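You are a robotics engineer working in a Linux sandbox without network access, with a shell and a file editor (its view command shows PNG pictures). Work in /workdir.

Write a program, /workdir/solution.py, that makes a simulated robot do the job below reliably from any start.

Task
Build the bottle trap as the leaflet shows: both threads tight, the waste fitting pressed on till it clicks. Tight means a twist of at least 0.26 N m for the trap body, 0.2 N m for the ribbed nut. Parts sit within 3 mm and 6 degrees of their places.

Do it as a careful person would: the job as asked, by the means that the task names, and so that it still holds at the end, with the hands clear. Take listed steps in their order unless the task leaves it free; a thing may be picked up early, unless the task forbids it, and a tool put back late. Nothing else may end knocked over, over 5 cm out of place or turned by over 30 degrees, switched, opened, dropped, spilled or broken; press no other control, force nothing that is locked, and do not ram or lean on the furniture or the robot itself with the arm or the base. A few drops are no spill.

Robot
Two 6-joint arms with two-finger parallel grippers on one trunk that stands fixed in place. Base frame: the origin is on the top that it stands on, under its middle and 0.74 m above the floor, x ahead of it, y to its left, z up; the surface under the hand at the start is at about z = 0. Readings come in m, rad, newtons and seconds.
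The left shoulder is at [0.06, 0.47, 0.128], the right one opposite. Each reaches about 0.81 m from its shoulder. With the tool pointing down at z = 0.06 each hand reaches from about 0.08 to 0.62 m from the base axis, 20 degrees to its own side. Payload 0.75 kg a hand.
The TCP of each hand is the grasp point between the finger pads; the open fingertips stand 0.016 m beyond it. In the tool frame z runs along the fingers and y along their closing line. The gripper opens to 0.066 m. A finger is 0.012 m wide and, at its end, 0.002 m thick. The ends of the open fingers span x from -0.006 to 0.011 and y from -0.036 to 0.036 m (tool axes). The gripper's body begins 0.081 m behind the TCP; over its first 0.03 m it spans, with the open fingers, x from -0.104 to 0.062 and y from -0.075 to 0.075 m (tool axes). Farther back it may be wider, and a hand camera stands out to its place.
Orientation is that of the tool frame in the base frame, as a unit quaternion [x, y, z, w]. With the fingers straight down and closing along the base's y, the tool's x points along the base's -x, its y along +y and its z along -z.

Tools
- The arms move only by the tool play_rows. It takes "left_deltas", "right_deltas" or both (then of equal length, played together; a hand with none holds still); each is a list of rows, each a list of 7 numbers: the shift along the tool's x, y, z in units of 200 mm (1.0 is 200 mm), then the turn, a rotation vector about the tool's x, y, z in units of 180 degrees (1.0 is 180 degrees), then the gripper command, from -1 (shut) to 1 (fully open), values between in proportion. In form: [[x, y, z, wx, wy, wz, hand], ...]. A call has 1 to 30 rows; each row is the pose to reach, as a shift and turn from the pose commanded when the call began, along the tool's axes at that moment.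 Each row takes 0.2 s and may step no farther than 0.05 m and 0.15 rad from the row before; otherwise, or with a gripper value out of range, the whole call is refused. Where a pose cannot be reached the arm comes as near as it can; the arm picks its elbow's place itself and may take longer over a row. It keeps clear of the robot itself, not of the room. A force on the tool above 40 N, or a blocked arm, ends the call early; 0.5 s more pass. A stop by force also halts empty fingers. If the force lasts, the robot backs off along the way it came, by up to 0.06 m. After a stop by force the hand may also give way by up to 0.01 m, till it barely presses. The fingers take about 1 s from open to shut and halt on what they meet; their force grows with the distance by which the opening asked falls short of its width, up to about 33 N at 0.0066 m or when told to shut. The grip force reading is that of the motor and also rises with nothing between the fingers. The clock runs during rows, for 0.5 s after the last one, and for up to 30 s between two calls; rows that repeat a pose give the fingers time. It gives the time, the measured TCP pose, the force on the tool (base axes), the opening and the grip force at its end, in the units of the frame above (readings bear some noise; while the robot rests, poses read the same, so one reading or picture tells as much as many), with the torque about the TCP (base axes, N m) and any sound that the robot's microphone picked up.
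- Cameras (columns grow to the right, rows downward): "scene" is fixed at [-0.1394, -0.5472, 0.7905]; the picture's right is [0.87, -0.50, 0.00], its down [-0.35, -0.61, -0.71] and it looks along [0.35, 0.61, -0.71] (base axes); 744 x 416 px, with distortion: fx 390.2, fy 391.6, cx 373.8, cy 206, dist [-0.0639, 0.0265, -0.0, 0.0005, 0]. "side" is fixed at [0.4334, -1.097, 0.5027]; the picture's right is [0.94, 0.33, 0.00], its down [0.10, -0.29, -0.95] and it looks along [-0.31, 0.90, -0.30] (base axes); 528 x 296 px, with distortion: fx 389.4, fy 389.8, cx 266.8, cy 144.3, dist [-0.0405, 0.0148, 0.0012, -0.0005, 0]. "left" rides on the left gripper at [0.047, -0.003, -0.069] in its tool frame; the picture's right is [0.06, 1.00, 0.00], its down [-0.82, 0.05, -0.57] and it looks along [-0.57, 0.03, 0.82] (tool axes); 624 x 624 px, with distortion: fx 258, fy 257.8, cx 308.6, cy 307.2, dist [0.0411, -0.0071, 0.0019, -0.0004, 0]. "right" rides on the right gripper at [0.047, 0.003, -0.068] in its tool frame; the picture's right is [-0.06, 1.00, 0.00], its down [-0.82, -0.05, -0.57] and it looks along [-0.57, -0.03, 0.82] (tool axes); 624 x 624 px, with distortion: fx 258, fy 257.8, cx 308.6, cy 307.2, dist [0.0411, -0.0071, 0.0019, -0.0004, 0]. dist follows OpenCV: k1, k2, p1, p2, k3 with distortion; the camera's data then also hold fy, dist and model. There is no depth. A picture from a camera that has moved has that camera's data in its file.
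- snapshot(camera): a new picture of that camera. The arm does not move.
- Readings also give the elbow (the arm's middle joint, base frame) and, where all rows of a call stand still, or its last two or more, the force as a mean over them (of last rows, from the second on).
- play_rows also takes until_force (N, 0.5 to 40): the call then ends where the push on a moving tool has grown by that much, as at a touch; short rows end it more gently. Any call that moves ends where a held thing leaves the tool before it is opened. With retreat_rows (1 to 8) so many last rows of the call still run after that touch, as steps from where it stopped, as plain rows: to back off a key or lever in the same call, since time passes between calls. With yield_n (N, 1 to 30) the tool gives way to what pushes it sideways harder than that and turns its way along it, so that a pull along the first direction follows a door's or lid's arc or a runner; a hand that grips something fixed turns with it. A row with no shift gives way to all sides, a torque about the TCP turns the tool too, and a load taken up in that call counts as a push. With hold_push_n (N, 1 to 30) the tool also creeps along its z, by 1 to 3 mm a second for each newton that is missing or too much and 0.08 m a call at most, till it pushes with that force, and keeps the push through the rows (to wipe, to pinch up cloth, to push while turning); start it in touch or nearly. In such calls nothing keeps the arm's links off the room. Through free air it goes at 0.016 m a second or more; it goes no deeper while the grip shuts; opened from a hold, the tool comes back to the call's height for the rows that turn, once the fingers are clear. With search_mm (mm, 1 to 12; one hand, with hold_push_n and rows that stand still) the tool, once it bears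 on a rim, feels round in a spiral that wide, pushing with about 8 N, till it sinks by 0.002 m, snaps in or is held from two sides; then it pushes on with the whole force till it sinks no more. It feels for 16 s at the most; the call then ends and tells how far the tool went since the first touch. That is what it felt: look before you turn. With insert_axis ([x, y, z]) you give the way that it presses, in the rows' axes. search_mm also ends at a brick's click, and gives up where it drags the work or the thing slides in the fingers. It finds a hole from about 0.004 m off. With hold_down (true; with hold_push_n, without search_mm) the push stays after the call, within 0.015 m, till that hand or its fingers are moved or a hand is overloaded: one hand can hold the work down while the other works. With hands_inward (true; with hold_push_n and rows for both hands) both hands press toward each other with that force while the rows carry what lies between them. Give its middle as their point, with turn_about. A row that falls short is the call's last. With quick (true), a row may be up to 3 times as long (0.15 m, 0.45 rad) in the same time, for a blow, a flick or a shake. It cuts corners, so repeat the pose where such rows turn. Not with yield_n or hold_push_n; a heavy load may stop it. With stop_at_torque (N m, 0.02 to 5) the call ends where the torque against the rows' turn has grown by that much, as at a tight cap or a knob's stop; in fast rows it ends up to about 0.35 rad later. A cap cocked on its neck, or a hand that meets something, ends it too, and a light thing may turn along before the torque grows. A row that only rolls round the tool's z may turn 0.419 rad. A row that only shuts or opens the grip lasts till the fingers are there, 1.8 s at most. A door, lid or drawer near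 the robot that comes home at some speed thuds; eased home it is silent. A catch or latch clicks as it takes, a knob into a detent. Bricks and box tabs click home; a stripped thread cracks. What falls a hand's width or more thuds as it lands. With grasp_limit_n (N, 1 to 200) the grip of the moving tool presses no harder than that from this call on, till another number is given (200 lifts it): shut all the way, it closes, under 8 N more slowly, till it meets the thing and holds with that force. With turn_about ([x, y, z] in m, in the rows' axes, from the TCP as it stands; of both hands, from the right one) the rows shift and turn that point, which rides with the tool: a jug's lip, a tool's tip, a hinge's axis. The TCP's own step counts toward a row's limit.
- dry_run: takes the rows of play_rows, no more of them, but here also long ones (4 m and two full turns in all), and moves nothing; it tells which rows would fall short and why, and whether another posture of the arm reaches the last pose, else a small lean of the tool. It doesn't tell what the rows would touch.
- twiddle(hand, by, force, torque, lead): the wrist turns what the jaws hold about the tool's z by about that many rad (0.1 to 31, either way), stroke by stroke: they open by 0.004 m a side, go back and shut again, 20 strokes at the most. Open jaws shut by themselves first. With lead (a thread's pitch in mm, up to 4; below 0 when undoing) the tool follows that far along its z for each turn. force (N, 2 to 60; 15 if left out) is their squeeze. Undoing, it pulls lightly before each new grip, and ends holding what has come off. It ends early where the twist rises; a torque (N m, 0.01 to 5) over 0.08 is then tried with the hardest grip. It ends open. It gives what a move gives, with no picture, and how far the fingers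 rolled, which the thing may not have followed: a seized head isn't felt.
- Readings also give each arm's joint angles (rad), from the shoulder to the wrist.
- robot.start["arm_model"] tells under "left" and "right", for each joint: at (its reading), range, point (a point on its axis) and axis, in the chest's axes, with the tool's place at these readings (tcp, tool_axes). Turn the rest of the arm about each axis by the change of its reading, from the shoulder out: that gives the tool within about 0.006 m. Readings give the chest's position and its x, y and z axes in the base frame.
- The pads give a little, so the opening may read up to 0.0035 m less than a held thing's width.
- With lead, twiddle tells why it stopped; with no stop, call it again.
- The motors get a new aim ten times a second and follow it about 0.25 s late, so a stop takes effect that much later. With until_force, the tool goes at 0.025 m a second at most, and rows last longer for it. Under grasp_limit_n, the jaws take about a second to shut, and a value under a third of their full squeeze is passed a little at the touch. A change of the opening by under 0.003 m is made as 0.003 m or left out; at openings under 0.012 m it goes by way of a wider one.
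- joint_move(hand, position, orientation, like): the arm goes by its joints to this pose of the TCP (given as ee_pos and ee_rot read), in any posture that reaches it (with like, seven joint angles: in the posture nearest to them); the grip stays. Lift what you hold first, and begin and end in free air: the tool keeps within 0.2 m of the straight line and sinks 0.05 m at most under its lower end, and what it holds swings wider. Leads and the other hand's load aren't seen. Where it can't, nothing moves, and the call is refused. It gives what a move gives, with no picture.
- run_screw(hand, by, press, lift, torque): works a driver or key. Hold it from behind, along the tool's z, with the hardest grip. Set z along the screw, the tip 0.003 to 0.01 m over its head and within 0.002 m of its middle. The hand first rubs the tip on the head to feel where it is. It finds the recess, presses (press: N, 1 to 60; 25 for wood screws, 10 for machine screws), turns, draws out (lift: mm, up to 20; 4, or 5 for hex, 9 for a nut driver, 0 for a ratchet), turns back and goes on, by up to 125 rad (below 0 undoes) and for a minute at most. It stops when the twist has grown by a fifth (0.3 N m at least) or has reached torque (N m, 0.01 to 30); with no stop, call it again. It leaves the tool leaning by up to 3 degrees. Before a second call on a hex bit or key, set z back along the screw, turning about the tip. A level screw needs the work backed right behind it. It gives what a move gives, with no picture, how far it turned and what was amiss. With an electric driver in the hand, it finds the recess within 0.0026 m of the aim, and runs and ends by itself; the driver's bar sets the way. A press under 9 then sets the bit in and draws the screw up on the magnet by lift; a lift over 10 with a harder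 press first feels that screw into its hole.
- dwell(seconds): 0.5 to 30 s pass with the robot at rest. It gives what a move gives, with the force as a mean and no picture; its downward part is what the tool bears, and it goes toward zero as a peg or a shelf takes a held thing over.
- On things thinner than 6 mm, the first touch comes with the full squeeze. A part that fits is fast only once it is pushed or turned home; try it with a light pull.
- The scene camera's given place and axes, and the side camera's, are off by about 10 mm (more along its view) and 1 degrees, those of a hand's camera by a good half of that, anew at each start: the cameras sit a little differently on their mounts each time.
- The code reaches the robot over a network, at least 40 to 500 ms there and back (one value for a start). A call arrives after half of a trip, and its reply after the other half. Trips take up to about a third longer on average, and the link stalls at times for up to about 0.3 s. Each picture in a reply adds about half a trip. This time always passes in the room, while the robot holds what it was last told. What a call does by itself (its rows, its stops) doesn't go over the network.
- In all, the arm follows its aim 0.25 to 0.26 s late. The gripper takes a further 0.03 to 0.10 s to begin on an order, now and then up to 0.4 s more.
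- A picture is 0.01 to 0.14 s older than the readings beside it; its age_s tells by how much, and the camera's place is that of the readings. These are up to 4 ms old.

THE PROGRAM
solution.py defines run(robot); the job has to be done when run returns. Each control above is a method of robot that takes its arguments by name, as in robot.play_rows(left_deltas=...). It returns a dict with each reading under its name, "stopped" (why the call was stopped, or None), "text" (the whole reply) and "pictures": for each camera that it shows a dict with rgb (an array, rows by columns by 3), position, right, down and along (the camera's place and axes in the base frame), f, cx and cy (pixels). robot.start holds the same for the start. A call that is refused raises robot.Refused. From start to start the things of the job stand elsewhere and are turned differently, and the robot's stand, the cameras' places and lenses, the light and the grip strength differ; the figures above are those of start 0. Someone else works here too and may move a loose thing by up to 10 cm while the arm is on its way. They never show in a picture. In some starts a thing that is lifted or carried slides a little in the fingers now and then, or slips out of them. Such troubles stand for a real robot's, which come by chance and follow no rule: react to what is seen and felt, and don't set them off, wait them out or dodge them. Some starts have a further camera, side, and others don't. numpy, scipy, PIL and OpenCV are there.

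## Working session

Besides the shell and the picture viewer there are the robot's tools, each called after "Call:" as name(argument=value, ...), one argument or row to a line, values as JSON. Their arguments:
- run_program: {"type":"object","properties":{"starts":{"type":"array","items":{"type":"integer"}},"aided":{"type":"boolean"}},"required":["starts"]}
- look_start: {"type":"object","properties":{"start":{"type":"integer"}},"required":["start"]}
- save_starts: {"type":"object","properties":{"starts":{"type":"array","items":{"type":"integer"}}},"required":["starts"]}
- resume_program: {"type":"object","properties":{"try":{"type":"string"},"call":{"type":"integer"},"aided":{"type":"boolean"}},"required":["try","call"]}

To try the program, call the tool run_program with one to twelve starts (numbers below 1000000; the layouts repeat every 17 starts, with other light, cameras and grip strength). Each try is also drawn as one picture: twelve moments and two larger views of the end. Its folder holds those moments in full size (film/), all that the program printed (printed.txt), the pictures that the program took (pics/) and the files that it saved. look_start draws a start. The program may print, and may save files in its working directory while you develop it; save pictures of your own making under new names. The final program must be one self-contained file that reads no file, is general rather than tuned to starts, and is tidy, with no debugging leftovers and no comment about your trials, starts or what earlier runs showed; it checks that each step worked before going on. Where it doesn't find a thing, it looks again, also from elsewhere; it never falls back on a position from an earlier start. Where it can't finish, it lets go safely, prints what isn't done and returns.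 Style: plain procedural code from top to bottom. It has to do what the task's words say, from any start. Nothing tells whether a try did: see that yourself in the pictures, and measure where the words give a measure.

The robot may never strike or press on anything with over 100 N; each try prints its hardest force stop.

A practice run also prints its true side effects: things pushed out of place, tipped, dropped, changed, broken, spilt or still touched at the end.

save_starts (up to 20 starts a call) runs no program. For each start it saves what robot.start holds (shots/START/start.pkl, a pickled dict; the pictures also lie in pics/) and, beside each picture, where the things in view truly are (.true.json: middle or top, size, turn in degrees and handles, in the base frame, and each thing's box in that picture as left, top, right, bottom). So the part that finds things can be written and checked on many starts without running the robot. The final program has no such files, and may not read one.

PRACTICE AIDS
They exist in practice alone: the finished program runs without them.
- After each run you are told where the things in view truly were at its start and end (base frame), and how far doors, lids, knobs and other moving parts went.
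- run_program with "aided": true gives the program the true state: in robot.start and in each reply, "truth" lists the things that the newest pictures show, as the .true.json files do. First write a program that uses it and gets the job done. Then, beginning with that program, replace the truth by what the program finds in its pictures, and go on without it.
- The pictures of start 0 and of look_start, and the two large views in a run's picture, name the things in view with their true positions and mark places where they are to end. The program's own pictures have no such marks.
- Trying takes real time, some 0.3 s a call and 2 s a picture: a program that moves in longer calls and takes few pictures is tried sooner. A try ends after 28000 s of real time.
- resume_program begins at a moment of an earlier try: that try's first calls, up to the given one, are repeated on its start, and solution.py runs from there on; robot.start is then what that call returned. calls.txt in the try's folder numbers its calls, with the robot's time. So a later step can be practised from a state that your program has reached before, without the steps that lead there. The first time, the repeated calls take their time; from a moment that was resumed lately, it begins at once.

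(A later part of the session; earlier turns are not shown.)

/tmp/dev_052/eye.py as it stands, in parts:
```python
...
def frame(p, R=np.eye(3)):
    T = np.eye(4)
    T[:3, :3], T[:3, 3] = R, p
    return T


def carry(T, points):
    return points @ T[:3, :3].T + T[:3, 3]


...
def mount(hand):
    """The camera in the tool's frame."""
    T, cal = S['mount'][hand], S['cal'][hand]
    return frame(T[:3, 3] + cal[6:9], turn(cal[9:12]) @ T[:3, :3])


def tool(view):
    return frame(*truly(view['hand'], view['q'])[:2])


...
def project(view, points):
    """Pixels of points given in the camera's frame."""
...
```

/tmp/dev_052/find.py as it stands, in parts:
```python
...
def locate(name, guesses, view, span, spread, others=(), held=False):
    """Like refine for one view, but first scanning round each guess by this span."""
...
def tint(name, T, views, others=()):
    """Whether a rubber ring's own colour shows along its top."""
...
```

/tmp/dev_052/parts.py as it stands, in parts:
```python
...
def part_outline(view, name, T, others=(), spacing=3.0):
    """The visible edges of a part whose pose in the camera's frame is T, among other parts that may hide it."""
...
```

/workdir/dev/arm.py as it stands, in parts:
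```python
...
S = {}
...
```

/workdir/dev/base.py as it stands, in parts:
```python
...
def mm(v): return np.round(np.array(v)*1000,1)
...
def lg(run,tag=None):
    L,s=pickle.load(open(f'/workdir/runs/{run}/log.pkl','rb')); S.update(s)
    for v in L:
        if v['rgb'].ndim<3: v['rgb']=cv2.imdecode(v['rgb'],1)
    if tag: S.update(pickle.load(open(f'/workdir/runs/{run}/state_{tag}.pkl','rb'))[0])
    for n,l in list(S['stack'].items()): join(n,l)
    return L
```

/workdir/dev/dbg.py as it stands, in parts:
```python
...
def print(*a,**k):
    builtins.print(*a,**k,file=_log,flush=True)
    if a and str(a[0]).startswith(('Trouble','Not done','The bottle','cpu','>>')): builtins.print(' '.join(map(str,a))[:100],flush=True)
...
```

View /tmp/m1.png

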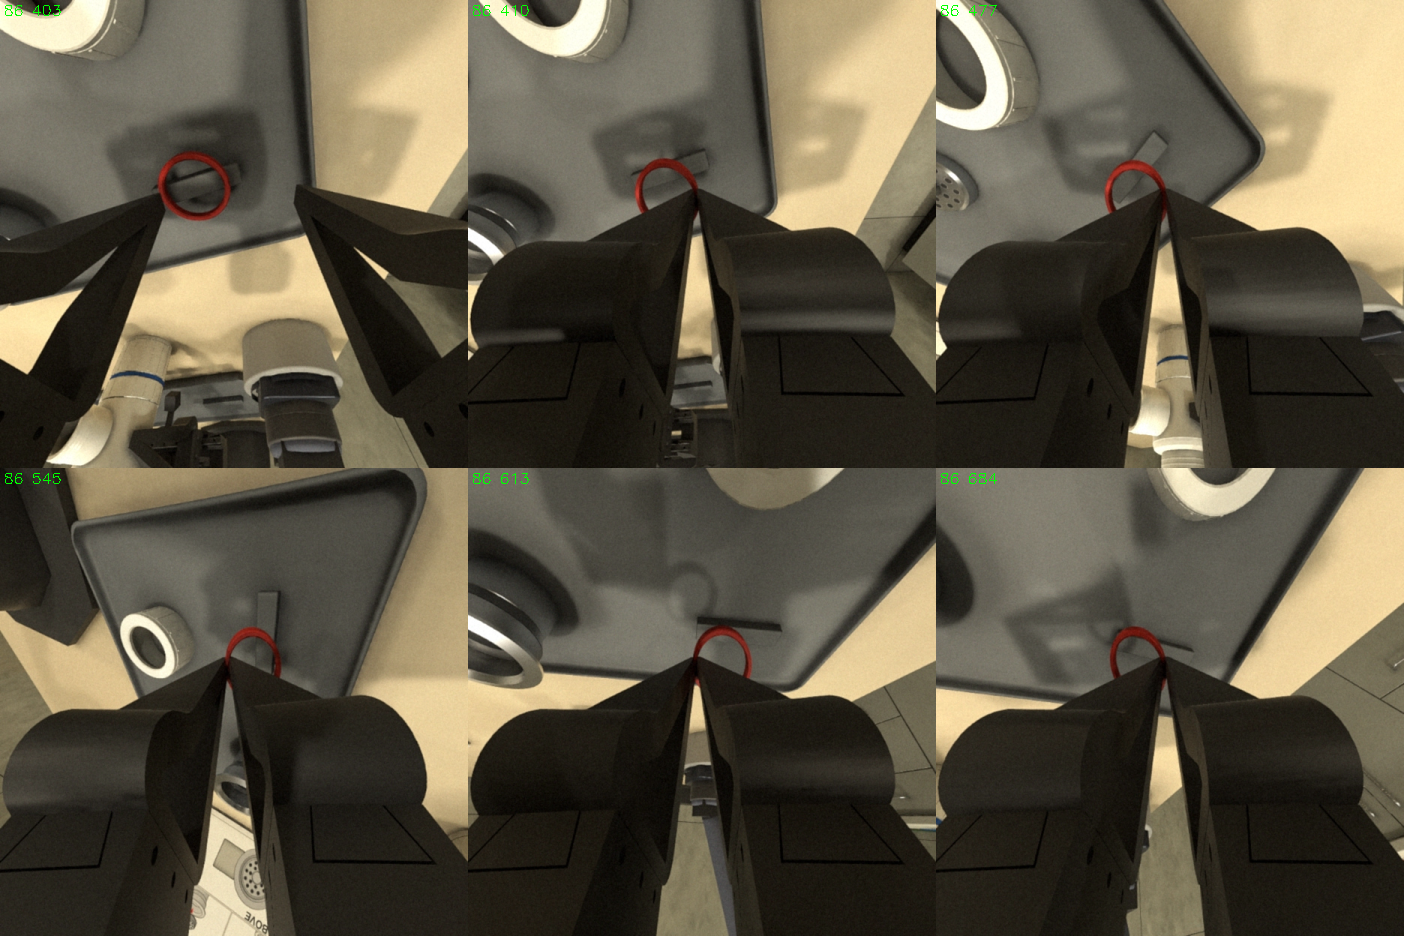

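```bash
cd /workdir; cat dev/base.py; cat dev/eye.py; sed -n 1,80p dev/find.py
```

```text
import sys
for f in ('arm','eye','cal','parts','find','room','off'):
    exec(open(f'/workdir/dev/{f}.py').read())
import json,os
from PIL import Image
D=np.radians
def mm(v): return np.round(np.array(v)*1000,1)
def tell(*a): pass
def from_pics(run,first,tag='survey'):
    s,_,tr=pickle.load(open(f'/workdir/runs/{run[:0]}{run}/state_{tag}.pkl','rb')); S.update(s)
    V=[]
    for f in sorted(glob.glob(f'/workdir/runs/{run}/pics/*.json')):
        b=os.path.basename(f); n=int(b[:3]); h=b[4:-5]
        if n<first or h not in HANDS: continue
        j=json.load(open(f)); j['rgb']=np.array(Image.open(f[:-4]+'png').convert('RGB'))
        T=frame(j['position'],Rotation.from_matrix(np.array([j['right'],j['down'],j['along']]).T).as_matrix())@np.linalg.inv(S['mount'][h])
        cal=S['cal'][h]; S['cal'][h]=np.zeros(15); q=posture(h,T[:3,3],T[:3,:3]); S['cal'][h]=cal
        V.append(dict(make_view(h,j,q,0.0659),n=n))
    return V,tr
def lg(run,tag=None):
    L,s=pickle.load(open(f'/workdir/runs/{run}/log.pkl','rb')); S.update(s)
    for v in L:
        if v['rgb'].ndim<3: v['rgb']=cv2.imdecode(v['rgb'],1)
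    if tag: S.update(pickle.load(open(f'/workdir/runs/{run}/state_{tag}.pkl','rb'))[0])
    for n,l in list(S['stack'].items()): join(n,l)
    return L


# ---------------------------------------------------------------- the hand cameras

def frame(p, R=np.eye(3)):
    T = np.eye(4)
    T[:3, :3], T[:3, 3] = R, p
    return T


def carry(T, points):
    return points @ T[:3, :3].T + T[:3, 3]


def shifted(T, x):
    """The pose T moved by x[:3] and turned by x[3:] about its own place."""
    return frame(T[:3, 3] + x[:3], turn(x[3:]) @ T[:3, :3])


def aslant(angle, heading):
    """Axes whose z leans by this angle toward this heading."""
    return turn(UP * heading) @ turn([0, angle, 0])


def axes_along(axis):
    return aslant(np.arccos(np.clip(axis[2], -1, 1)), np.arctan2(axis[1], axis[0]))


def upright(T):
    return frame(T[:3, 3], aslant(0, np.arctan2(T[1, 0], T[0, 0])))


def lattice(*steps):
    return np.stack(np.meshgrid(*steps, indexing='ij'), -1)


def learn_mounts(start):
    S['mount'] = {}
    for hand in HANDS:
        picture = start['pictures'][hand]
        axes = np.array([picture['right'], picture['down'], picture['along']]).T
        given = frame(picture['position'], Rotation.from_matrix(axes).as_matrix())
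        S['mount'][hand] = np.linalg.inv(frame(*chain(hand, joints(hand))[:2])) @ given


def mount(hand):
    """The camera in the tool's frame."""
    T, cal = S['mount'][hand], S['cal'][hand]
    return frame(T[:3, 3] + cal[6:9], turn(cal[9:12]) @ T[:3, :3])


def tool(view):
    return frame(*truly(view['hand'], view['q'])[:2])


def camera(view):
    return tool(view) @ mount(view['hand'])


def make_view(hand, picture, q, width):
    lens = (picture['f'], picture.get('fy', picture['f']), picture['cx'], picture['cy'], picture.get('dist', np.zeros(5)))
    return {'hand': hand, 'q': q, 'width': width, 'lens': lens, 'rgb': picture['rgb']}


def look(hand):
    call('dwell', seconds=1.0)
    picture = call('snapshot', camera=hand)['pictures'][hand]
    return make_view(hand, picture, joints(hand), opening(hand))


def project(view, points):
    """Pixels of points given in the camera's frame."""
    fx, fy, cx, cy, (k1, k2, p1, p2, _) = view['lens']
    depth = np.maximum(points[..., 2], 1e-3)
    x, y = points[..., 0] / depth, points[..., 1] / depth
    r2 = np.minimum(x * x + y * y, 4.0)
    k = 1 + k1 * r2 + k2 * r2 * r2
    return np.stack([fx * (x * k + 2 * p1 * x * y + p2 * (r2 + 2 * x * x)) + cx,
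                     fy * (y * k + p1 * (r2 + 2 * y * y) + 2 * p2 * x * y) + cy], -1)


def sample(image, pixels):
    pixels = np.clip(pixels, -10, 2000).astype(np.float32)
    return cv2.remap(image, pixels[..., 0], pixels[..., 1], cv2.INTER_LINEAR)


def normals(view, points, tangents):
    """Pixels of edge points, and the edges' normals in the picture."""
    pixels = project(view, points)
    along = project(view, points + 1e-4 * tangents) - pixels
    along /= np.linalg.norm(along, axis=-1, keepdims=True) + 1e-12
    return pixels, np.stack([-along[..., 1], along[..., 0]], -1)


def seek_edges(view, pixels, across, reach, polarity):
    """How far along its normal each point's edge lies, and how distinct it is (0 to 1)."""
    if 'smooth' not in view:
        view['smooth'] = cv2.GaussianBlur(view['rgb'].astype(np.float32), (0, 0), 0.6)
    step = 0.5 if reach < 8 else 1.0
    offsets = np.arange(-reach - 2 * step, reach + 2.1 * step, step)
    grid = pixels[:, None] + offsets[:, None] * across[:, None]
    along = (across[:, ::-1] * [1, -1])[:, None]
    profile = sum(sample(view['smooth'], grid + k * along) for k in (-1.2, 0, 1.2)) / 3
    slope = (profile[:, 2:] - profile[:, :-2]) / (2 * step)
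    slope = polarity * slope.mean(-1) if polarity else np.sqrt((slope ** 2).mean(-1))
    before, middle, after = slope[:, :-2], slope[:, 1:-1], slope[:, 2:]
    contrast = middle / (profile[:, 2:-2].mean(-1) + 40)
    merit = np.sqrt(np.maximum(contrast, 0)) * (middle >= before) * (middle > after) / (1 + (offsets[2:-2] / reach) ** 2)
    best = np.arange(len(pixels)), merit.argmax(1)
    bend = np.maximum(2 * middle[best] - before[best] - after[best], 1e-6)
    shift = offsets[2:-2][best[1]] + step * np.clip(0.5 * (after[best] - before[best]) / bend, -0.5, 0.5)
    clear = (merit[best] > 0) * contrast[best] ** 2
    return shift, clear / (clear + (0.08 if polarity else 0.03) ** 2)


def fit(x, spread, staged, outlines, reaches, centre=None):
    """Adjust x until the outlines lie on the edges in the pictures.

    staged(x) gives, for each sighting, the thing's pose in the camera's frame; outlines(poses) gives its view, edge
    points, their tangents and their polarity. Returns x and, for each sighting, the share of its outline that was found.
    """
    centre = x.copy() if centre is None else centre
    free = np.eye(len(x))[np.array(spread) > 0]
    spread = free @ spread
    for reach in reaches:
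        poses = staged(x)
        found = []
        for T, (view, points, tangents, polarity) in zip(poses, outlines(poses)):
            if len(points) < 6:
                found.append(None)
                continue
            pixels, across = normals(view, carry(T, points), tangents @ T[:3, :3].T)
            shift, clear = seek_edges(view, pixels, across, reach, polarity)
            found.append((view, points, across, (pixels * across).sum(1) + shift, clear))
        nudged = [staged(x + 1e-5 * unit) for unit in free]
        rates = [np.array([(moved[k] - T)[:3] for moved in nudged]) / 1e-5 for k, T in enumerate(poses)]
        for scale in np.geomspace(reach / 2, max(0.6, reach / 8), 4):
            H, g, shares = np.diag(spread ** -2.0), free @ (centre - x) / spread ** 2, []
            for T, rate, match in zip(staged(x), rates, found):
                if match is None:
                    shares.append(0.0)
                    continue
                view, points, across, goal, clear = match
                seen = carry(T, points)
                miss = goal - (project(view, seen) * across).sum(1)
                pull = np.c_[across, -(across * seen[:, :2]).sum(1) / seen[:, 2]] * view['lens'][0] / seen[:, 2:]
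                J = (pull[:, :, None] * np.c_[points, np.ones(len(points))][:, None]).reshape(-1, 12) @ rate.reshape(-1, 12).T
                weight = clear / (1 + (miss / scale) ** 2) ** 2
                trust = weight / (scale ** 2 * (2 + len(points) / 60))
                H, g = H + J.T @ (J * trust[:, None]), g + J.T @ (miss * trust)
                shares.append(float(np.mean(clear / (1 + (miss / 1.2) ** 4))))
            x = x + np.linalg.solve(H, g) @ free
    return x, shares


# ---------------------------------------------------------------- finding parts

HEIGHT = {name: 1e-3 * max(z for _, z in section) for name, section in SECTIONS.items()}
FLOOR, RIB = 0.004, 0.012
AREA, CELL = (np.array([-0.15, -0.5]), (480, 800)), 0.00125
LYING = {'cup': 90, 'body': 90, 'tube': 87.6, 'nut': 90, 'fitting': 78, 'strainer': 118}
HUE = {'ring': np.array([-1.0, 0.0, 1.0]), 'washer': np.array([1.0, -1.0, 0.0])}


def directions(image, faint):
    """The direction of edges, as cosine and sine of twice their normal's angle, fading where they are faint."""
    flat = cv2.GaussianBlur(np.log(np.float32(image) + 40), (0, 0), 0.8)
    gx, gy = cv2.Sobel(flat, -1, 1, 0) / 8, cv2.Sobel(flat, -1, 0, 1) / 8
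    xx, xy, yy = (cv2.transform(product, np.full((1, 3), 1 / 3)) for product in (gx * gx, gx * gy, gy * gy))
    return np.dstack([xx - yy, 2 * xy]) / (xx + yy + faint ** 2)[..., None]


def grain(views, height):
    """The direction of edges on a level plane, over all views."""
    total, count = np.zeros((2, *AREA[1]), np.float32), np.ones(AREA[1], np.float32)
    for view in views:
        eye = camera(view)[:3, 3]
        sight = eye[2] - height
        low, high = (np.int32(np.clip((eye[:2] + side * sight - AREA[0]) / CELL, 0, AREA[1])) for side in (-1, 1))
        if (high - low).min() < 10:
            continue
        flat, valid = overhead(view, view['rgb'].astype(np.float32), height, AREA[0] + CELL * low, high - low, CELL)
        total[:, low[0]:high[0], low[1]:high[1]] += valid * directions(flat.transpose(1, 0, 2), 0.03).T
        count[low[0]:high[0], low[1]:high[1]] += valid
    return total / count


def peaks(match, count):
    """The highest matches on the plane, each with its place."""
    found = []
    for _ in range(count):
        i, j = np.unravel_index(match.argmax(), match.shape)
        found.append((float(match[i, j]), AREA[0] + CELL * np.array([i, j])))
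        match[max(i - 8, 0):i + 9, max(j - 8, 0):j + 9] = -1
    return found


def agreement(fields, points, normal_angles):
    """For each place, how well edges through these points, with these normals, agree with the field that goes with each."""
    match = np.zeros((AREA[1][0] - 120, AREA[1][1] - 120), np.float32)
    for field, (i, j), angle in zip(fields, np.int32(np.round(points[:, :2] / CELL)) + 60, normal_angles):
        for channel, wave in zip(field, (np.cos, np.sin)):
            cv2.scaleAdd(channel[i:i + match.shape[0], j:j + match.shape[1]], wave(2 * angle) / len(points), match, match)
    return np.pad(match, 60)


def rim_places(views, piece, z, height):
    """Places, each with its match, where the views show the rims that a piece has at z lying level at this height."""
    radii = [1e-3 * r for r, level in SECTIONS[piece] if abs(level - z) < 1.8 and r > 10]
    angles = np.tile(np.radians(np.arange(0, 360, 3)), len(radii))
    points = np.repeat(radii, 120)[:, None] * np.c_[np.cos(angles), np.sin(angles)]
    return peaks(agreement([grain(views, height)] * len(points), points, angles), 5)


def standing_guesses(name, views, bases=(FLOOR, 0.0)):
    piece, inner = max(PIECES[name], key=lambda entry: entry[1][2, 3] + HEIGHT[entry[0]] * entry[1][2, 2])
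    top = max(z for r, z in SECTIONS[piece] if r > 10)
    found = [(match, frame([*place, base])) for base in bases for match, place in rim_places(views, piece, top, base + inner[2, 3] + top / 1000)]
    return [T for _, T in sorted(found, key=lambda guess: -guess[0])[:6]]


def leaning_guesses(name, views):
    pivot = frame(UP * 0.8 * HEIGHT[name])
    return [T @ pivot @ frame(0, aslant(0.22, heading)) @ np.linalg.inv(pivot)
            for T in standing_guesses(name, views, [0.008])[:3] for heading in np.radians(np.arange(0, 360, 72))]


def inverted_guesses(name, views):
    height = FLOOR / 2 + HEIGHT[name]
    places = rim_places(views, name, 0, height) if name in ('cup', 'nut', 'fitting') else []
    return [frame([*place, height], aslant(np.pi, 0)) for _, place in places]
```

```bash
cd /workdir; sed -n 80,268p dev/find.py; cat dev/cal.py
```

```text
def coloured(name, colours):
    colours = np.float32(colours)
    return colours @ HUE[name] / (colours.max(-1) + 10)


def ring_guesses(name, views):
    """Circles through the places where the views agree on thin lines in a rubber ring's colour."""
    masks = [cv2.morphologyEx(np.uint8(coloured(name, view['rgb']) > 0.35), cv2.MORPH_TOPHAT, np.ones((25, 25))) for view in views]

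    def votes(points, width):
        total = np.zeros(points.shape[:-1])
        for view, mask in zip(views, masks):
            if mask.any():
                pixels = project(view, carry(np.linalg.inv(camera(view)), points)).reshape(-1, points.shape[2], 2)
                total += sample(cv2.dilate(mask, np.ones((width, width))), pixels).reshape(total.shape)
        return total

    room = lattice(np.arange(-0.12, 0.42, 0.006), np.arange(-0.48, 0.48, 0.006), np.arange(0.002, 0.19, 0.006))
    density, guesses = uniform_filter(np.maximum(votes(room, 5) - 1, 0) ** 3, 9, mode='constant'), []
    for _ in range(3):
        middle = room.reshape(-1, 3)[density.argmax()]
        density[np.linalg.norm(room - middle, axis=-1) < 0.06] = 0
        near = middle + lattice(*[np.arange(-0.045, 0.045, 0.0015)] * 3)
        count = votes(near, 1)
        for share in (0.55, 0.8):
            cloud = near[count >= max(share * count.max(), 2)]
            if len(cloud) > 30:
                normal = np.linalg.eigh(np.cov(cloud.T))[1][:, 0]
                R = axes_along(np.copysign(1, normal[2]) * normal)
                flat = (cloud - cloud.mean(0)) @ R[:, :2]
                centre = np.linalg.lstsq(np.c_[2 * flat, np.ones(len(flat))], (flat ** 2).sum(1), rcond=None)[0][:2]
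                for part in (1.0, 0.7, 0.4):
                    axes = aslant(part * np.arccos(R[2, 2]), np.arctan2(R[1, 2], R[0, 2]))
                    guesses.append(frame(cloud.mean(0) + R[:, :2] @ centre - axes[:, 2] * HEIGHT[name] / 2, axes))
    return guesses


def lying_guesses(name, views):
    if name == 'stack':
        return [T @ frame(-UP * S['stack']['body']) for T in lying_guesses('body', views)] if 'body' in S['stack'] else []
    R = turn([0, np.radians(LYING[name]), 0])
    lowest = 1e-3 * min(r * R[2, 0] + z * R[2, 2] for r, z in SECTIONS[name])
    T = frame([-R[0, 2] * HEIGHT[name] / 2, 0, FLOOR / 2 - lowest], R)
    points, tangents = contours(name, R[2], 0.003)
    keep = ~blocked(name, points, R[2]) & (np.abs(tangents @ R[2]) < 0.5)
    points, tangents = carry(T, points[keep]), tangents[keep] @ R.T
    levels = np.round(points[:, 2] / 0.004)
    fields = {level: cv2.GaussianBlur(grain(views, 0.004 * level).T, (0, 0), 1.0).T for level in set(levels)}
    fields = {level: np.ascontiguousarray(field / (np.hypot(*field) + 0.15)) for level, field in fields.items()}
    found = []
    for heading in np.radians(np.arange(0, 360, 5)):
        spin = frame(0, turn(UP * heading))
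        match = agreement([fields[level] for level in levels], carry(spin, points), np.arctan2(tangents[:, 0], -tangents[:, 1]) + heading)
        found += [(score, frame([*place, 0]) @ spin @ T) for score, place in peaks(match, 2)]
    guesses = []
    for score, P in sorted(found, key=lambda guess: -guess[0]):
        if len(guesses) < 8 and all(np.linalg.norm(P[:3, 3] - Q[:3, 3]) > 0.01 or P[:3, 2] @ Q[:3, 2] < 0.95 for Q in guesses):
            guesses.append(P)
            if S.get('verbose'): print('      guess', mm(P[:3, 3]), round(score, 2))  #D
    return guesses


def refine(name, T, views, spread, reaches=(4, 2), others=(), held=False):
    """Fit a part's pose (in the tool's frame if held) to the views; also gives the share of its outline that was found."""
    eyes = [np.linalg.inv(mount(view['hand']) if held else camera(view)) for view in views]
    around = [[(part, np.linalg.inv(camera(view)) @ where) for part, where in others] for view in views]
    counts = []

    def outlines(poses):
        seen = [part_outline(view, name, P, near) for view, P, near in zip(views, poses, around)]
        counts[:] = [len(outline[1]) for outline in seen]
        return seen

    x, shares = fit(np.zeros(6), spread, lambda x: [eye @ shifted(T, x) for eye in eyes], outlines, reaches)
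    return shifted(T, x), float(np.dot(shares, counts) / (sum(counts) + 20))


def locate(name, guesses, view, span, spread, others=(), held=False):
    """Like refine for one view, but first scanning round each guess by this span."""
    eye = np.linalg.inv(mount(view['hand']) if held else camera(view))
    near = [(part, np.linalg.inv(camera(view)) @ where) for part, where in others]
    field = cv2.GaussianBlur(directions(view['rgb'], 0.015), (0, 0), 0.8)
    steps = lattice(*[np.arange(-size, size + 1e-6, 0.0008) for size in span]).reshape(-1, 3)
    starts = []
    for T in guesses:
        _, points, tangents, _ = part_outline(view, name, eye @ T, near, 7.0)
        if len(points) < 10:
            continue
        nx, ny = normals(view, carry(eye @ T, points), tangents @ (eye @ T)[:3, :3].T)[1].T
        match = np.einsum('spc,pc->s', sample(field, project(view, carry(eye, carry(T, points) + steps[:, None]))),
                          np.c_[nx * nx - ny * ny, 2 * nx * ny]) / (len(points) + 10)
        for _ in range(3):
            step = steps[match.argmax()]
            starts.append((match.max(), shifted(T, np.r_[step, 0, 0, 0])))
            match[np.linalg.norm(steps - step, axis=1) < 0.002] = -1
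    fits = [refine(name, T, [view], spread, (3, 2, 2), others, held) for _, T in sorted(starts, key=lambda start: -start[0])[:4]]
    return max(fits, key=lambda result: result[1], default=(guesses[0], 0.0))


def clearest(views, p, count):
    """The views that show this place largest."""
    def size(view):
        seen = carry(np.linalg.inv(camera(view)), p + 0.02 * np.r_[np.eye(3), -np.eye(3)])
        return np.mean(unhidden(view, project(view, seen)) & (seen[:, 2] > 0.03)) ** 2 / np.linalg.norm(seen[0])
    return sorted(views, key=size)[-count:]


def tint(name, T, views, others=()):
    """Whether a rubber ring's own colour shows along its top."""
    r = 1e-3 * np.mean([r for r, _ in SECTIONS[name]])
    angles = np.radians(np.arange(0, 360, 10))
    colours = [np.zeros(3)]
    for view in views:
        eye = np.linalg.inv(camera(view))
        points = carry(eye @ T, np.c_[r * np.cos(angles), r * np.sin(angles), np.full(36, HEIGHT[name])])
        keep = in_sight(view, points, [(part, eye @ where) for part, where in others])
        colours += list(sample(view['rgb'], project(view, points)[None])[0][keep])
    return np.median(coloured(name, colours)) > 0.25


def aim_outlet(T, outlet, views):
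    """Turn a part about its axis so that its outlet lies where the views show it."""
    def match(P):
        total = []
        for view in views:
            seen = np.linalg.inv(camera(view)) @ P
            _, points, tangents, _ = part_outline(view, 'outlet', seen @ outlet, [('barrel', seen)])
            if len(points):
                shift, clear = seek_edges(view, *normals(view, carry(seen @ outlet, points), tangents @ (seen @ outlet)[:3, :3].T), 3, 0)
                total += list(clear ** 3 / (1 + (shift / 2) ** 2))
        return sum(total) / (len(total) + 30)
    turned = [T @ frame(0, turn(UP * angle)) for angle in np.radians(np.arange(0, 360, 6))]
    return max((P for P in turned if P[2, 0] > -0.4), key=match)


def find(name, views, known, hints=()):
    """The best pose for a part in these views, away from the known parts, and the share of its outline that was found."""
    PIECES['barrel'] = [(piece, inner) for piece, inner in PIECES[name] if piece != 'outlet']
    others, best = list(known.items()), (np.eye(4), 0.0)
    for guesses in [ring_guesses] if name in HUE else [standing_guesses, lambda *_: hints, lying_guesses, inverted_guesses, leaning_guesses]:
        for T in guesses(name, views) if best[1] < 0.66 else []:
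            middle = carry(T, UP * HEIGHT[name] / 2)
            if name not in HUE and any(np.linalg.norm(carry(P, UP * HEIGHT[part] / 2) - middle) < 0.025 for part, P in others):
                continue
            near, tilt = clearest(views, middle, 4), 0.08 * (abs(T[2, 2]) < 1)
            T, share = refine('barrel', T, near, [0.004, 0.004, 0.003, tilt, tilt, tilt], (5, 3, 2), others)
            if S.get('verbose'): print('     ',guesses.__name__,name,np.round(T[:3,3]*1000),round(np.degrees(np.arccos(min(T[2,2],1)))),round(share,2))  #D
            if share > best[1] and (name not in HUE or tint(name, T, near, others)):
                best = (upright(T) if T[2, 2] > 0.997 else T, share)
    if 'outlet' in dict(PIECES[name]) and best[1]:
        near = clearest(views, carry(best[0], UP * HEIGHT[name] / 2), 5)
        spread = [0.002] * 3 + [0.06 * (best[0][2, 2] < 0.997)] * 2 + [0.08]
        best = refine(name, aim_outlet(best[0], dict(PIECES[name])['outlet'], near), near, spread, others=others)
    return best


def calibrate(views, shadows, things, reaches):
    """Fit joint offsets, camera mounts and the things' poses to the views of the things and of the fingers."""
    hands, names, first = list(shadows), list(things), dict(things)
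    pairs = [(view, name) for view in views for name in names
             if name not in PIECES or np.linalg.norm(camera(view)[:3, 3] - things[name][:3, 3]) < 0.42]

    def staged(x):
        S['cal'].update(zip(hands, x[:15 * len(hands)].reshape(-1, 15)))
        things.update({name: shifted(first[name], step) for name, step in zip(names, x[15 * len(hands):].reshape(-1, 6))})
        eyes = {id(view): np.linalg.inv(camera(view)) for view in views}
        return [np.linalg.inv(mount(hand)) for hand in hands] + [eyes[id(view)] @ things[name] for view, name in pairs]

    def outlines(poses):
        seen = [finger_outline(shadows[hand]) for hand in hands]
        for (view, name), T in zip(pairs, poses[len(hands):]):
            eye = T @ np.linalg.inv(things[name])
            others = [(part, eye @ things[part]) for part in names if part in PIECES and part != name]
            seen.append(part_outline(view, name, T, others) if name in PIECES else tray_outline(view, T))
        return seen

    spread = [CAL_SPREAD] * len(hands)
    for name in names:
        if name not in PIECES:
            spread.append([0.05, 0.05, 0, 0, 0, 0.2])
        else:
            spread.append([0.01, 0.01, 0.002, 0, 0, 0.1 * (name == 'body')] if things[name][2, 2] > 0.9 else [0.01] * 3 + [0.1] * 3)
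    x = np.concatenate([S['cal'][hand] for hand in hands] + [np.zeros(6 * len(names))])
    x, shares = fit(x, np.concatenate(spread), staged, outlines, reaches, np.zeros(len(x)))
    staged(x)
    for view in views:
        view.pop('free', None)
    return shares


# ---------------------------------------------------------------- fingers and trays, which calibrate the arms

FINGER = 1e-3 * np.array([[-19.0, 6.4, -70.9], [-22.0, 7.9, -60.2], [-26.28, 6.93, -53.45], [-1.17, -0.1, 14.55],
                          [8.48, 0.36, 16.49], [18.41, 24.43, -35.57], [29.3, 22.2, -49.9], [26.8, 26.0, -59.2], [19.8, 34.0, -71.9]])
TRAY = np.array([0.1, 0.135, 0.013, 0.002, 0.0015])
CAL_SPREAD = np.r_[np.radians([0.8, 0.6, 0.6, 2.5, 2.5, 2.5]), [0.006] * 3, np.radians([0.6] * 3), 0.004, 0.002, 0.002]


def finger_points(view, side):
    return (FINGER + [0, view['width'] / 2, 0]) * [1, side, 1]


def unhidden(view, pixels):
    """Which pixels lie in the picture and clear of the fingers."""
    if 'free' not in view:
        height, width = view['rgb'].shape[:2]
        free = np.zeros((height, width), np.uint8)
        free[4:-4, 4:-4] = 1
        for side in (-1, 1):
            corners = project(view, carry(np.linalg.inv(mount(view['hand'])), finger_points(view, side)))
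            cv2.fillPoly(free, [np.int32(corners)], 0)
            cv2.polylines(free, [np.int32(corners)], True, 0, 11)
        view['free'] = free
    return sample(view['free'], pixels.reshape(-1, 1, 2)).reshape(pixels.shape[:-1]) > 0 if pixels.size else np.zeros(0, bool)


def finger_outline(view):
    points, tangents = [], []
    for side in (-1, 1):
        corners = finger_points(view, side)
        for a, b, count in ((2, 3, 30), (3, 4, 4), (4, 5, 30)):
            points.append(np.linspace(corners[a], corners[b], count + 2)[1:-1])
            tangents.append(np.tile(side * (corners[a] - corners[b]) / np.linalg.norm(corners[a] - corners[b]), (count, 1)))
    return view, np.vstack(points), np.vstack(tangents), 1


def tray_outline(view, T):
    eye = np.linalg.inv(T)[:3, 3]
    points, tangents = [], []
    for out, half, length in (((1, 0, 0), *TRAY[:2]), ((0, 1, 0), *TRAY[1::-1]), ((-1, 0, 0), *TRAY[:2]), ((0, -1, 0), *TRAY[1::-1])):
        out = np.array(out, float)
        beyond = eye @ out - half
        radius = TRAY[4] if beyond > 0 else TRAY[3]
        level = radius if beyond > 0 else TRAY[2] - radius
        slant = np.arctan2(-beyond, eye[2] - level)
        middle = out * (half - radius + radius * np.cos(slant)) + UP * (level + radius * np.sin(slant))
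        steps = np.arange(0.02 - length, length - 0.019, 0.005)
        points.append(middle + steps[:, None] * np.cross(UP, out))
        tangents.append(np.tile(np.cross(UP, out), (len(steps), 1)))
    points, tangents = np.vstack(points), np.vstack(tangents)
    seen = carry(T, points)
    keep = (seen[:, 2] > 0.03) & unhidden(view, project(view, seen))
    return view, points[keep], tangents[keep], 1


def overhead(view, image, height, corner, shape, step):
    """The picture as it falls on a level plane, in rows along x, and where it is valid."""
    x, y = np.meshgrid(corner[0] + step * np.arange(shape[0]), corner[1] + step * np.arange(shape[1]), indexing='ij')
    seen = carry(np.linalg.inv(camera(view)), np.stack([x, y, np.full(x.shape, height)], -1))
    pixels = project(view, seen)
    unhidden(view, pixels[:1, :1])
    return sample(image, pixels), (seen[..., 2] > 0.03) & (sample(view['free'], pixels) > 0)


def find_tray(view):
    """How well the dark tray on this hand's side stands out from the light table (0 to 1), and its rough place."""
    shoulder = SHOULDER[view['hand']]
    step, corner = 0.005, np.array([-0.2, shoulder[1] / 2 - 0.35])
    flat, valid = overhead(view, view['rgb'].mean(-1).astype(np.float32), 0.008, corner, (160, 140), step)
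    light = np.float32(valid * np.clip((flat / np.percentile(flat[valid], 85) - 0.58) / 0.12, -1, 1))
    x, y = np.meshgrid(corner[0] + step * np.arange(160), corner[1] + step * np.arange(140), indexing='ij')
    possible = (np.hypot(x - shoulder[0], y - shoulder[1]) > 0.16) & (np.hypot(x, y) > 0.13) & (y * shoulder[1] > 0)
    x, y = np.meshgrid(*[step * np.arange(-42, 43)] * 2, indexing='ij')
    best = (-1, None)
    for yaw in np.radians(np.arange(0, 180, 3)):
        outside = np.maximum(np.abs(x * np.cos(yaw) + y * np.sin(yaw)) - TRAY[0], np.abs(y * np.cos(yaw) - x * np.sin(yaw)) - TRAY[1])
        pattern = np.where(outside > 0, 1.0 * (outside < 0.025), -0.3 - 0.7 * (outside > -0.025))
        match = possible * cv2.filter2D(light, -1, np.float32(pattern / np.abs(pattern).sum()), borderType=cv2.BORDER_CONSTANT)
        cell = np.unravel_index(match.argmax(), match.shape)
        if match[cell] > best[0]:
            best = (match[cell], frame([*(corner + step * np.array(cell)), 0], turn([0, 0, yaw])))
    return best
```

```bash
cd /workdir; cat > /tmp/t2.py <<'E'
exec(open('/workdir/dev/base.py').read())
L=lg('053_start86')
S['things']={}
ims=[]
for n,y in ((410,-18),(477,-18),(545,18),(613,18),(684,-18),(754,-18)):
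    v=[v for v in L if v['n']==n][0]
    T=frame([0.0035,y/1000,0.0194],np.diag([1.,-1,-1]))
    span, spread = (0.003, 0, 0.001), (0.002, 0.0004, 0.0008, 0.015, 0.015, 0)
    P,share=locate('washer',[T],v,span,spread,held=True)
    P2,share2=locate('washer',[T],v,(0.003,0.002,0.003),(0.002,0.002,0.002,0.1,0.1,0),held=True)
    print(n,mm(P[:3,3]),round(share,2),tint('washer',tool(v)@P,[v]),'|',mm(P2[:3,3]),np.degrees(P2[:2,2]).round(1),round(share2,2),tint('washer',tool(v)@P2,[v]))
    im=cv2.resize(v['rgb'],None,fx=4,fy=4,interpolation=cv2.INTER_CUBIC)
    eye=np.linalg.inv(mount(v['hand']))
    for Q,c in ((P,(0,255,0)),(P2,(0,255,255))):
        _,pts,_,_=part_outline(v,'washer',eye@Q)
        for u in project(v,carry(eye@Q,pts)): cv2.circle(im,tuple(np.int32((u+0.5)*4)),1,c,-1)
    c=np.int32(project(v,carry(eye,T[:3,3]))*4)
    ims.append(im[c[1]-230:c[1]+230,c[0]-230:c[0]+230])
Image.fromarray(np.vstack([np.hstack(ims[:3]),np.hstack(ims[3:])])).save('/tmp/m1.png')
E
python3 /tmp/t2.py
```

```text
410 [  4.  -17.9  20. ] 0.25 False | [  1.7 -15.8  22.1] [ 2.2 -0.3] 0.35 True
477 [  0.6 -18.1  20. ] 0.24 False | [  1.4 -15.8  22.2] [ 1.7 -0.8] 0.33 False
545 [ 3.6 18.  20. ] 0.23 False | [ 1.2 16.2 22.3] [ 1.  -0.5] 0.27 False
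613 [ 4.7 18.2 20.1] 0.29 False | [ 6.2 18.7 17.1] [-1.1 -4.2] 0.34 False
684 [  4.5 -18.   20. ] 0.24 False | [  3.7 -16.3  18.9] [ 1.3 -0.5] 0.3 False
754 [  0.6 -17.9  19.3] 0.24 False | [  2.3 -16.8  21.9] [0.  1.2] 0.27 False
```

View /tmp/m1.png

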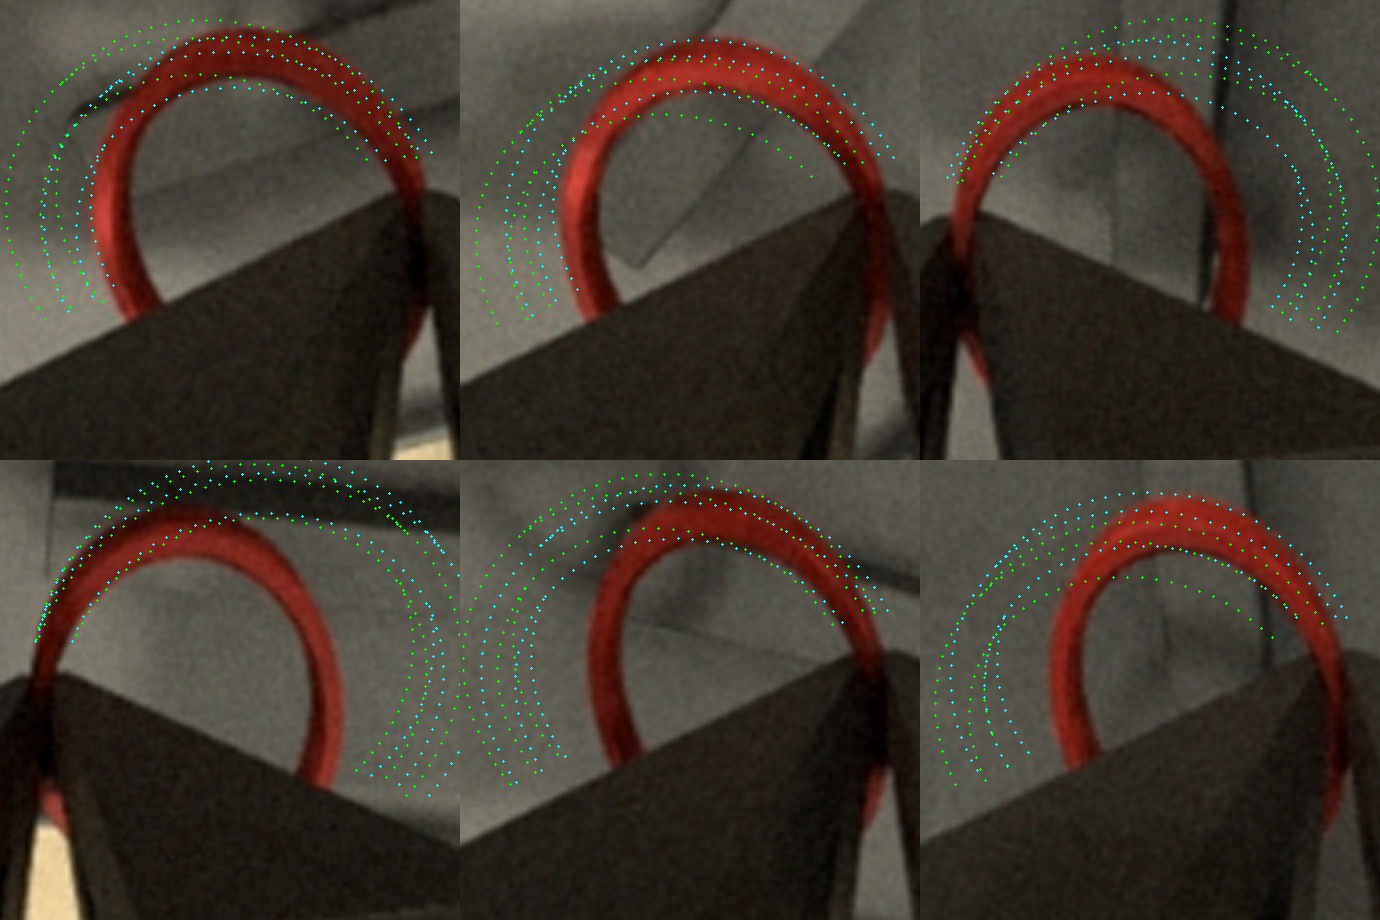

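```bash
cd /workdir; grep -h "held ring" runs/052_start*/log.txt | head -30; grep -B1 -h "held ring" runs/052_start86/log.txt; grep -n "oval" -r /tmp/dev_052/*.py | head; cat > /tmp/t3.py <<'E'
exec(open('/workdir/dev/base.py').read())
import re
ims=[]
for run in ('052_start86','052_start85','052_start87'):
    L=lg(run)
    S['things']={}
    txt=open(f'/workdir/runs/{run}/log.txt').read().split('\n')
    k=[i for i,l in enumerate(txt) if 'held ring' in l][0]
    n=int(txt[k-1].split()[0][1:]); pos=np.array(re.search(r'\[(.*?)\]',txt[k]).group(1).split(),float)/1000
    v=[v for v in L if v['n']>n][0]
    T=frame(pos,np.diag([1.,-1,-1]))
    im=cv2.resize(v['rgb'],None,fx=3,fy=3,interpolation=cv2.INTER_CUBIC)
    eye=np.linalg.inv(mount(v['hand']))
    _,pts,_,_=part_outline(v,'ring',eye@T)
    for u in project(v,carry(eye@T,pts)): cv2.circle(im,tuple(np.int32((u+0.5)*3)),1,(0,255,0),-1)
    c=np.int32(project(v,carry(eye,T[:3,3]))*3)
    ims.append(im[c[1]-230:c[1]+230,c[0]-230:c[0]+230])
Image.fromarray(np.hstack(ims)).save('/tmp/m1.png')
E
python3 /tmp/t3.py
```

```text
   squeeze 0.98   held ring [  2.1 -26.8  16.7] tilt [0.1 0. ] moved [-1.4  0.  -0. ] w 0.0024 0.56
   squeeze 0.98   held ring [  2.2 -26.8  16.6] tilt [0.1 0. ] moved [ 0.1  0.  -0.1] w 0.0024 0.63
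   squeeze 1.0   held ring [  3.6 -26.8  16.4] tilt [-0.1 -0. ] moved [-0.5  0.  -0.2] w 0.0018 0.57
   squeeze 1.0   held ring [  3.6 -26.8  16.3] tilt [-0.1 -0. ] moved [ 0.   0.  -0.1] w 0.0018 0.65
   squeeze 0.98   held ring [  4.5 -26.8  16.4] tilt [ 0.2 -0. ] moved [ 1.2  0.  -0. ] w 0.0023 0.6
   squeeze 0.98   held ring [  4.6 -26.8  16.2] tilt [ 0.2 -0. ] moved [ 0.   0.  -0.2] w 0.0023 0.63
   squeeze 1.0   held ring [ 4.3 26.8 17.3] tilt [-0.1 -0. ] moved [0.5 0.  0.3] w 0.0028 0.7
   squeeze 1.0   held ring [ 4.2 26.8 17.5] tilt [-0.1 -0. ] moved [-0.1  0.   0.2] w 0.0028 0.68
   squeeze 1.0   held ring [  4.3 -26.8  16.3] tilt [0.1 0. ] moved [0.6 0.  0.4] w 0.0025 0.62
   squeeze 1.0   held ring [  4.3 -26.8  16.5] tilt [0.1 0. ] moved [-0.   0.   0.2] w 0.0025 0.7
   squeeze 0.98   held ring [  3.7 -26.8  16.9] tilt [0.2 0. ] moved [ 0.3  0.  -0.1] w 0.0015 0.62
   squeeze 0.98   held ring [  3.8 -26.8  16.8] tilt [0.2 0. ] moved [ 0.1  0.  -0.1] w 0.0015 0.7
   squeeze 0.98   held ring [  2.2 -26.8  17.1] tilt [-0.1  0. ] moved [-1.1  0.   0. ] w 0.0027 0.59
   squeeze 0.98   held ring [  2.3 -26.8  17.3] tilt [-0.1  0. ] moved [0.1 0.  0.2] w 0.0027 0.63
   squeeze 0.98   held ring [ 3.8 26.8 16.4] tilt [ 0.2 -0. ] moved [0.4 0.  0.1] w 0.0019 0.76
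   squeeze 1.0   held ring [  1.9 -26.8  17.1] tilt [0.1 0. ] moved [-1.7  0.   0.1] w 0.0024 0.63
   squeeze 1.0   held ring [  1.9 -26.8  17.1] tilt [0.1 0. ] moved [0. 0. 0.] w 0.0024 0.71
   squeeze 1.0   held ring [  2.8 -26.8  16.8] tilt [ 0.2 -0. ] moved [-0.8  0.   0.1] w 0.0017 0.75
   squeeze 1.0   held ring [  2.9 -26.8  16.9] tilt [ 0.2 -0. ] moved [0.  0.  0.1] w 0.0017 0.74
   squeeze 1.0   held ring [  3.9 -26.8  16.5] tilt [-0.1 -0. ] moved [0.3 0.  0.4] w 0.0018 0.67
   squeeze 1.0   held ring [  4.2 -26.8  16.4] tilt [-0.1 -0. ] moved [ 0.2  0.  -0.1] w 0.0018 0.74
   squeeze 1.0   held ring [  3.5 -26.8  16.2] tilt [-0. -0.] moved [-0.4  0.  -0.1] w 0.0034 0.66
   squeeze 1.0   held ring [  4.  -26.8  16.1] tilt [-0. -0.] moved [ 0.5  0.  -0. ] w 0.003 0.73
   squeeze 1.0   held ring [  2.3 -26.8  16.7] tilt [-0.  0.] moved [-0.9  0.   0.1] w 0.0021 0.57
   squeeze 1.0   held ring [  2.4 -26.8  16.7] tilt [-0.  0.] moved [0. 0. 0.] w 0.0019 0.62
#181 302s shut left p [ 97.4 170.   28.1] z [-0.1  0.1] q5 1.21 F [0.5, -1.0, 6.5] T [0.28, -0.01, 0.02] w 0.0018 g 30.0
   squeeze 1.0   held ring [  3.6 -26.8  16.4] tilt [-0.1 -0. ] moved [-0.5  0.  -0.2] w 0.0018 0.57
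   squeeze 1.0   held ring [  3.6 -26.8  16.3] tilt [-0.1 -0. ] moved [ 0.   0.  -0.1] w 0.0018 0.65
/tmp/dev_052/room.py:347:    """See how the part sits in the fingers, which make a rubber ring oval; tells whether it is there."""
```

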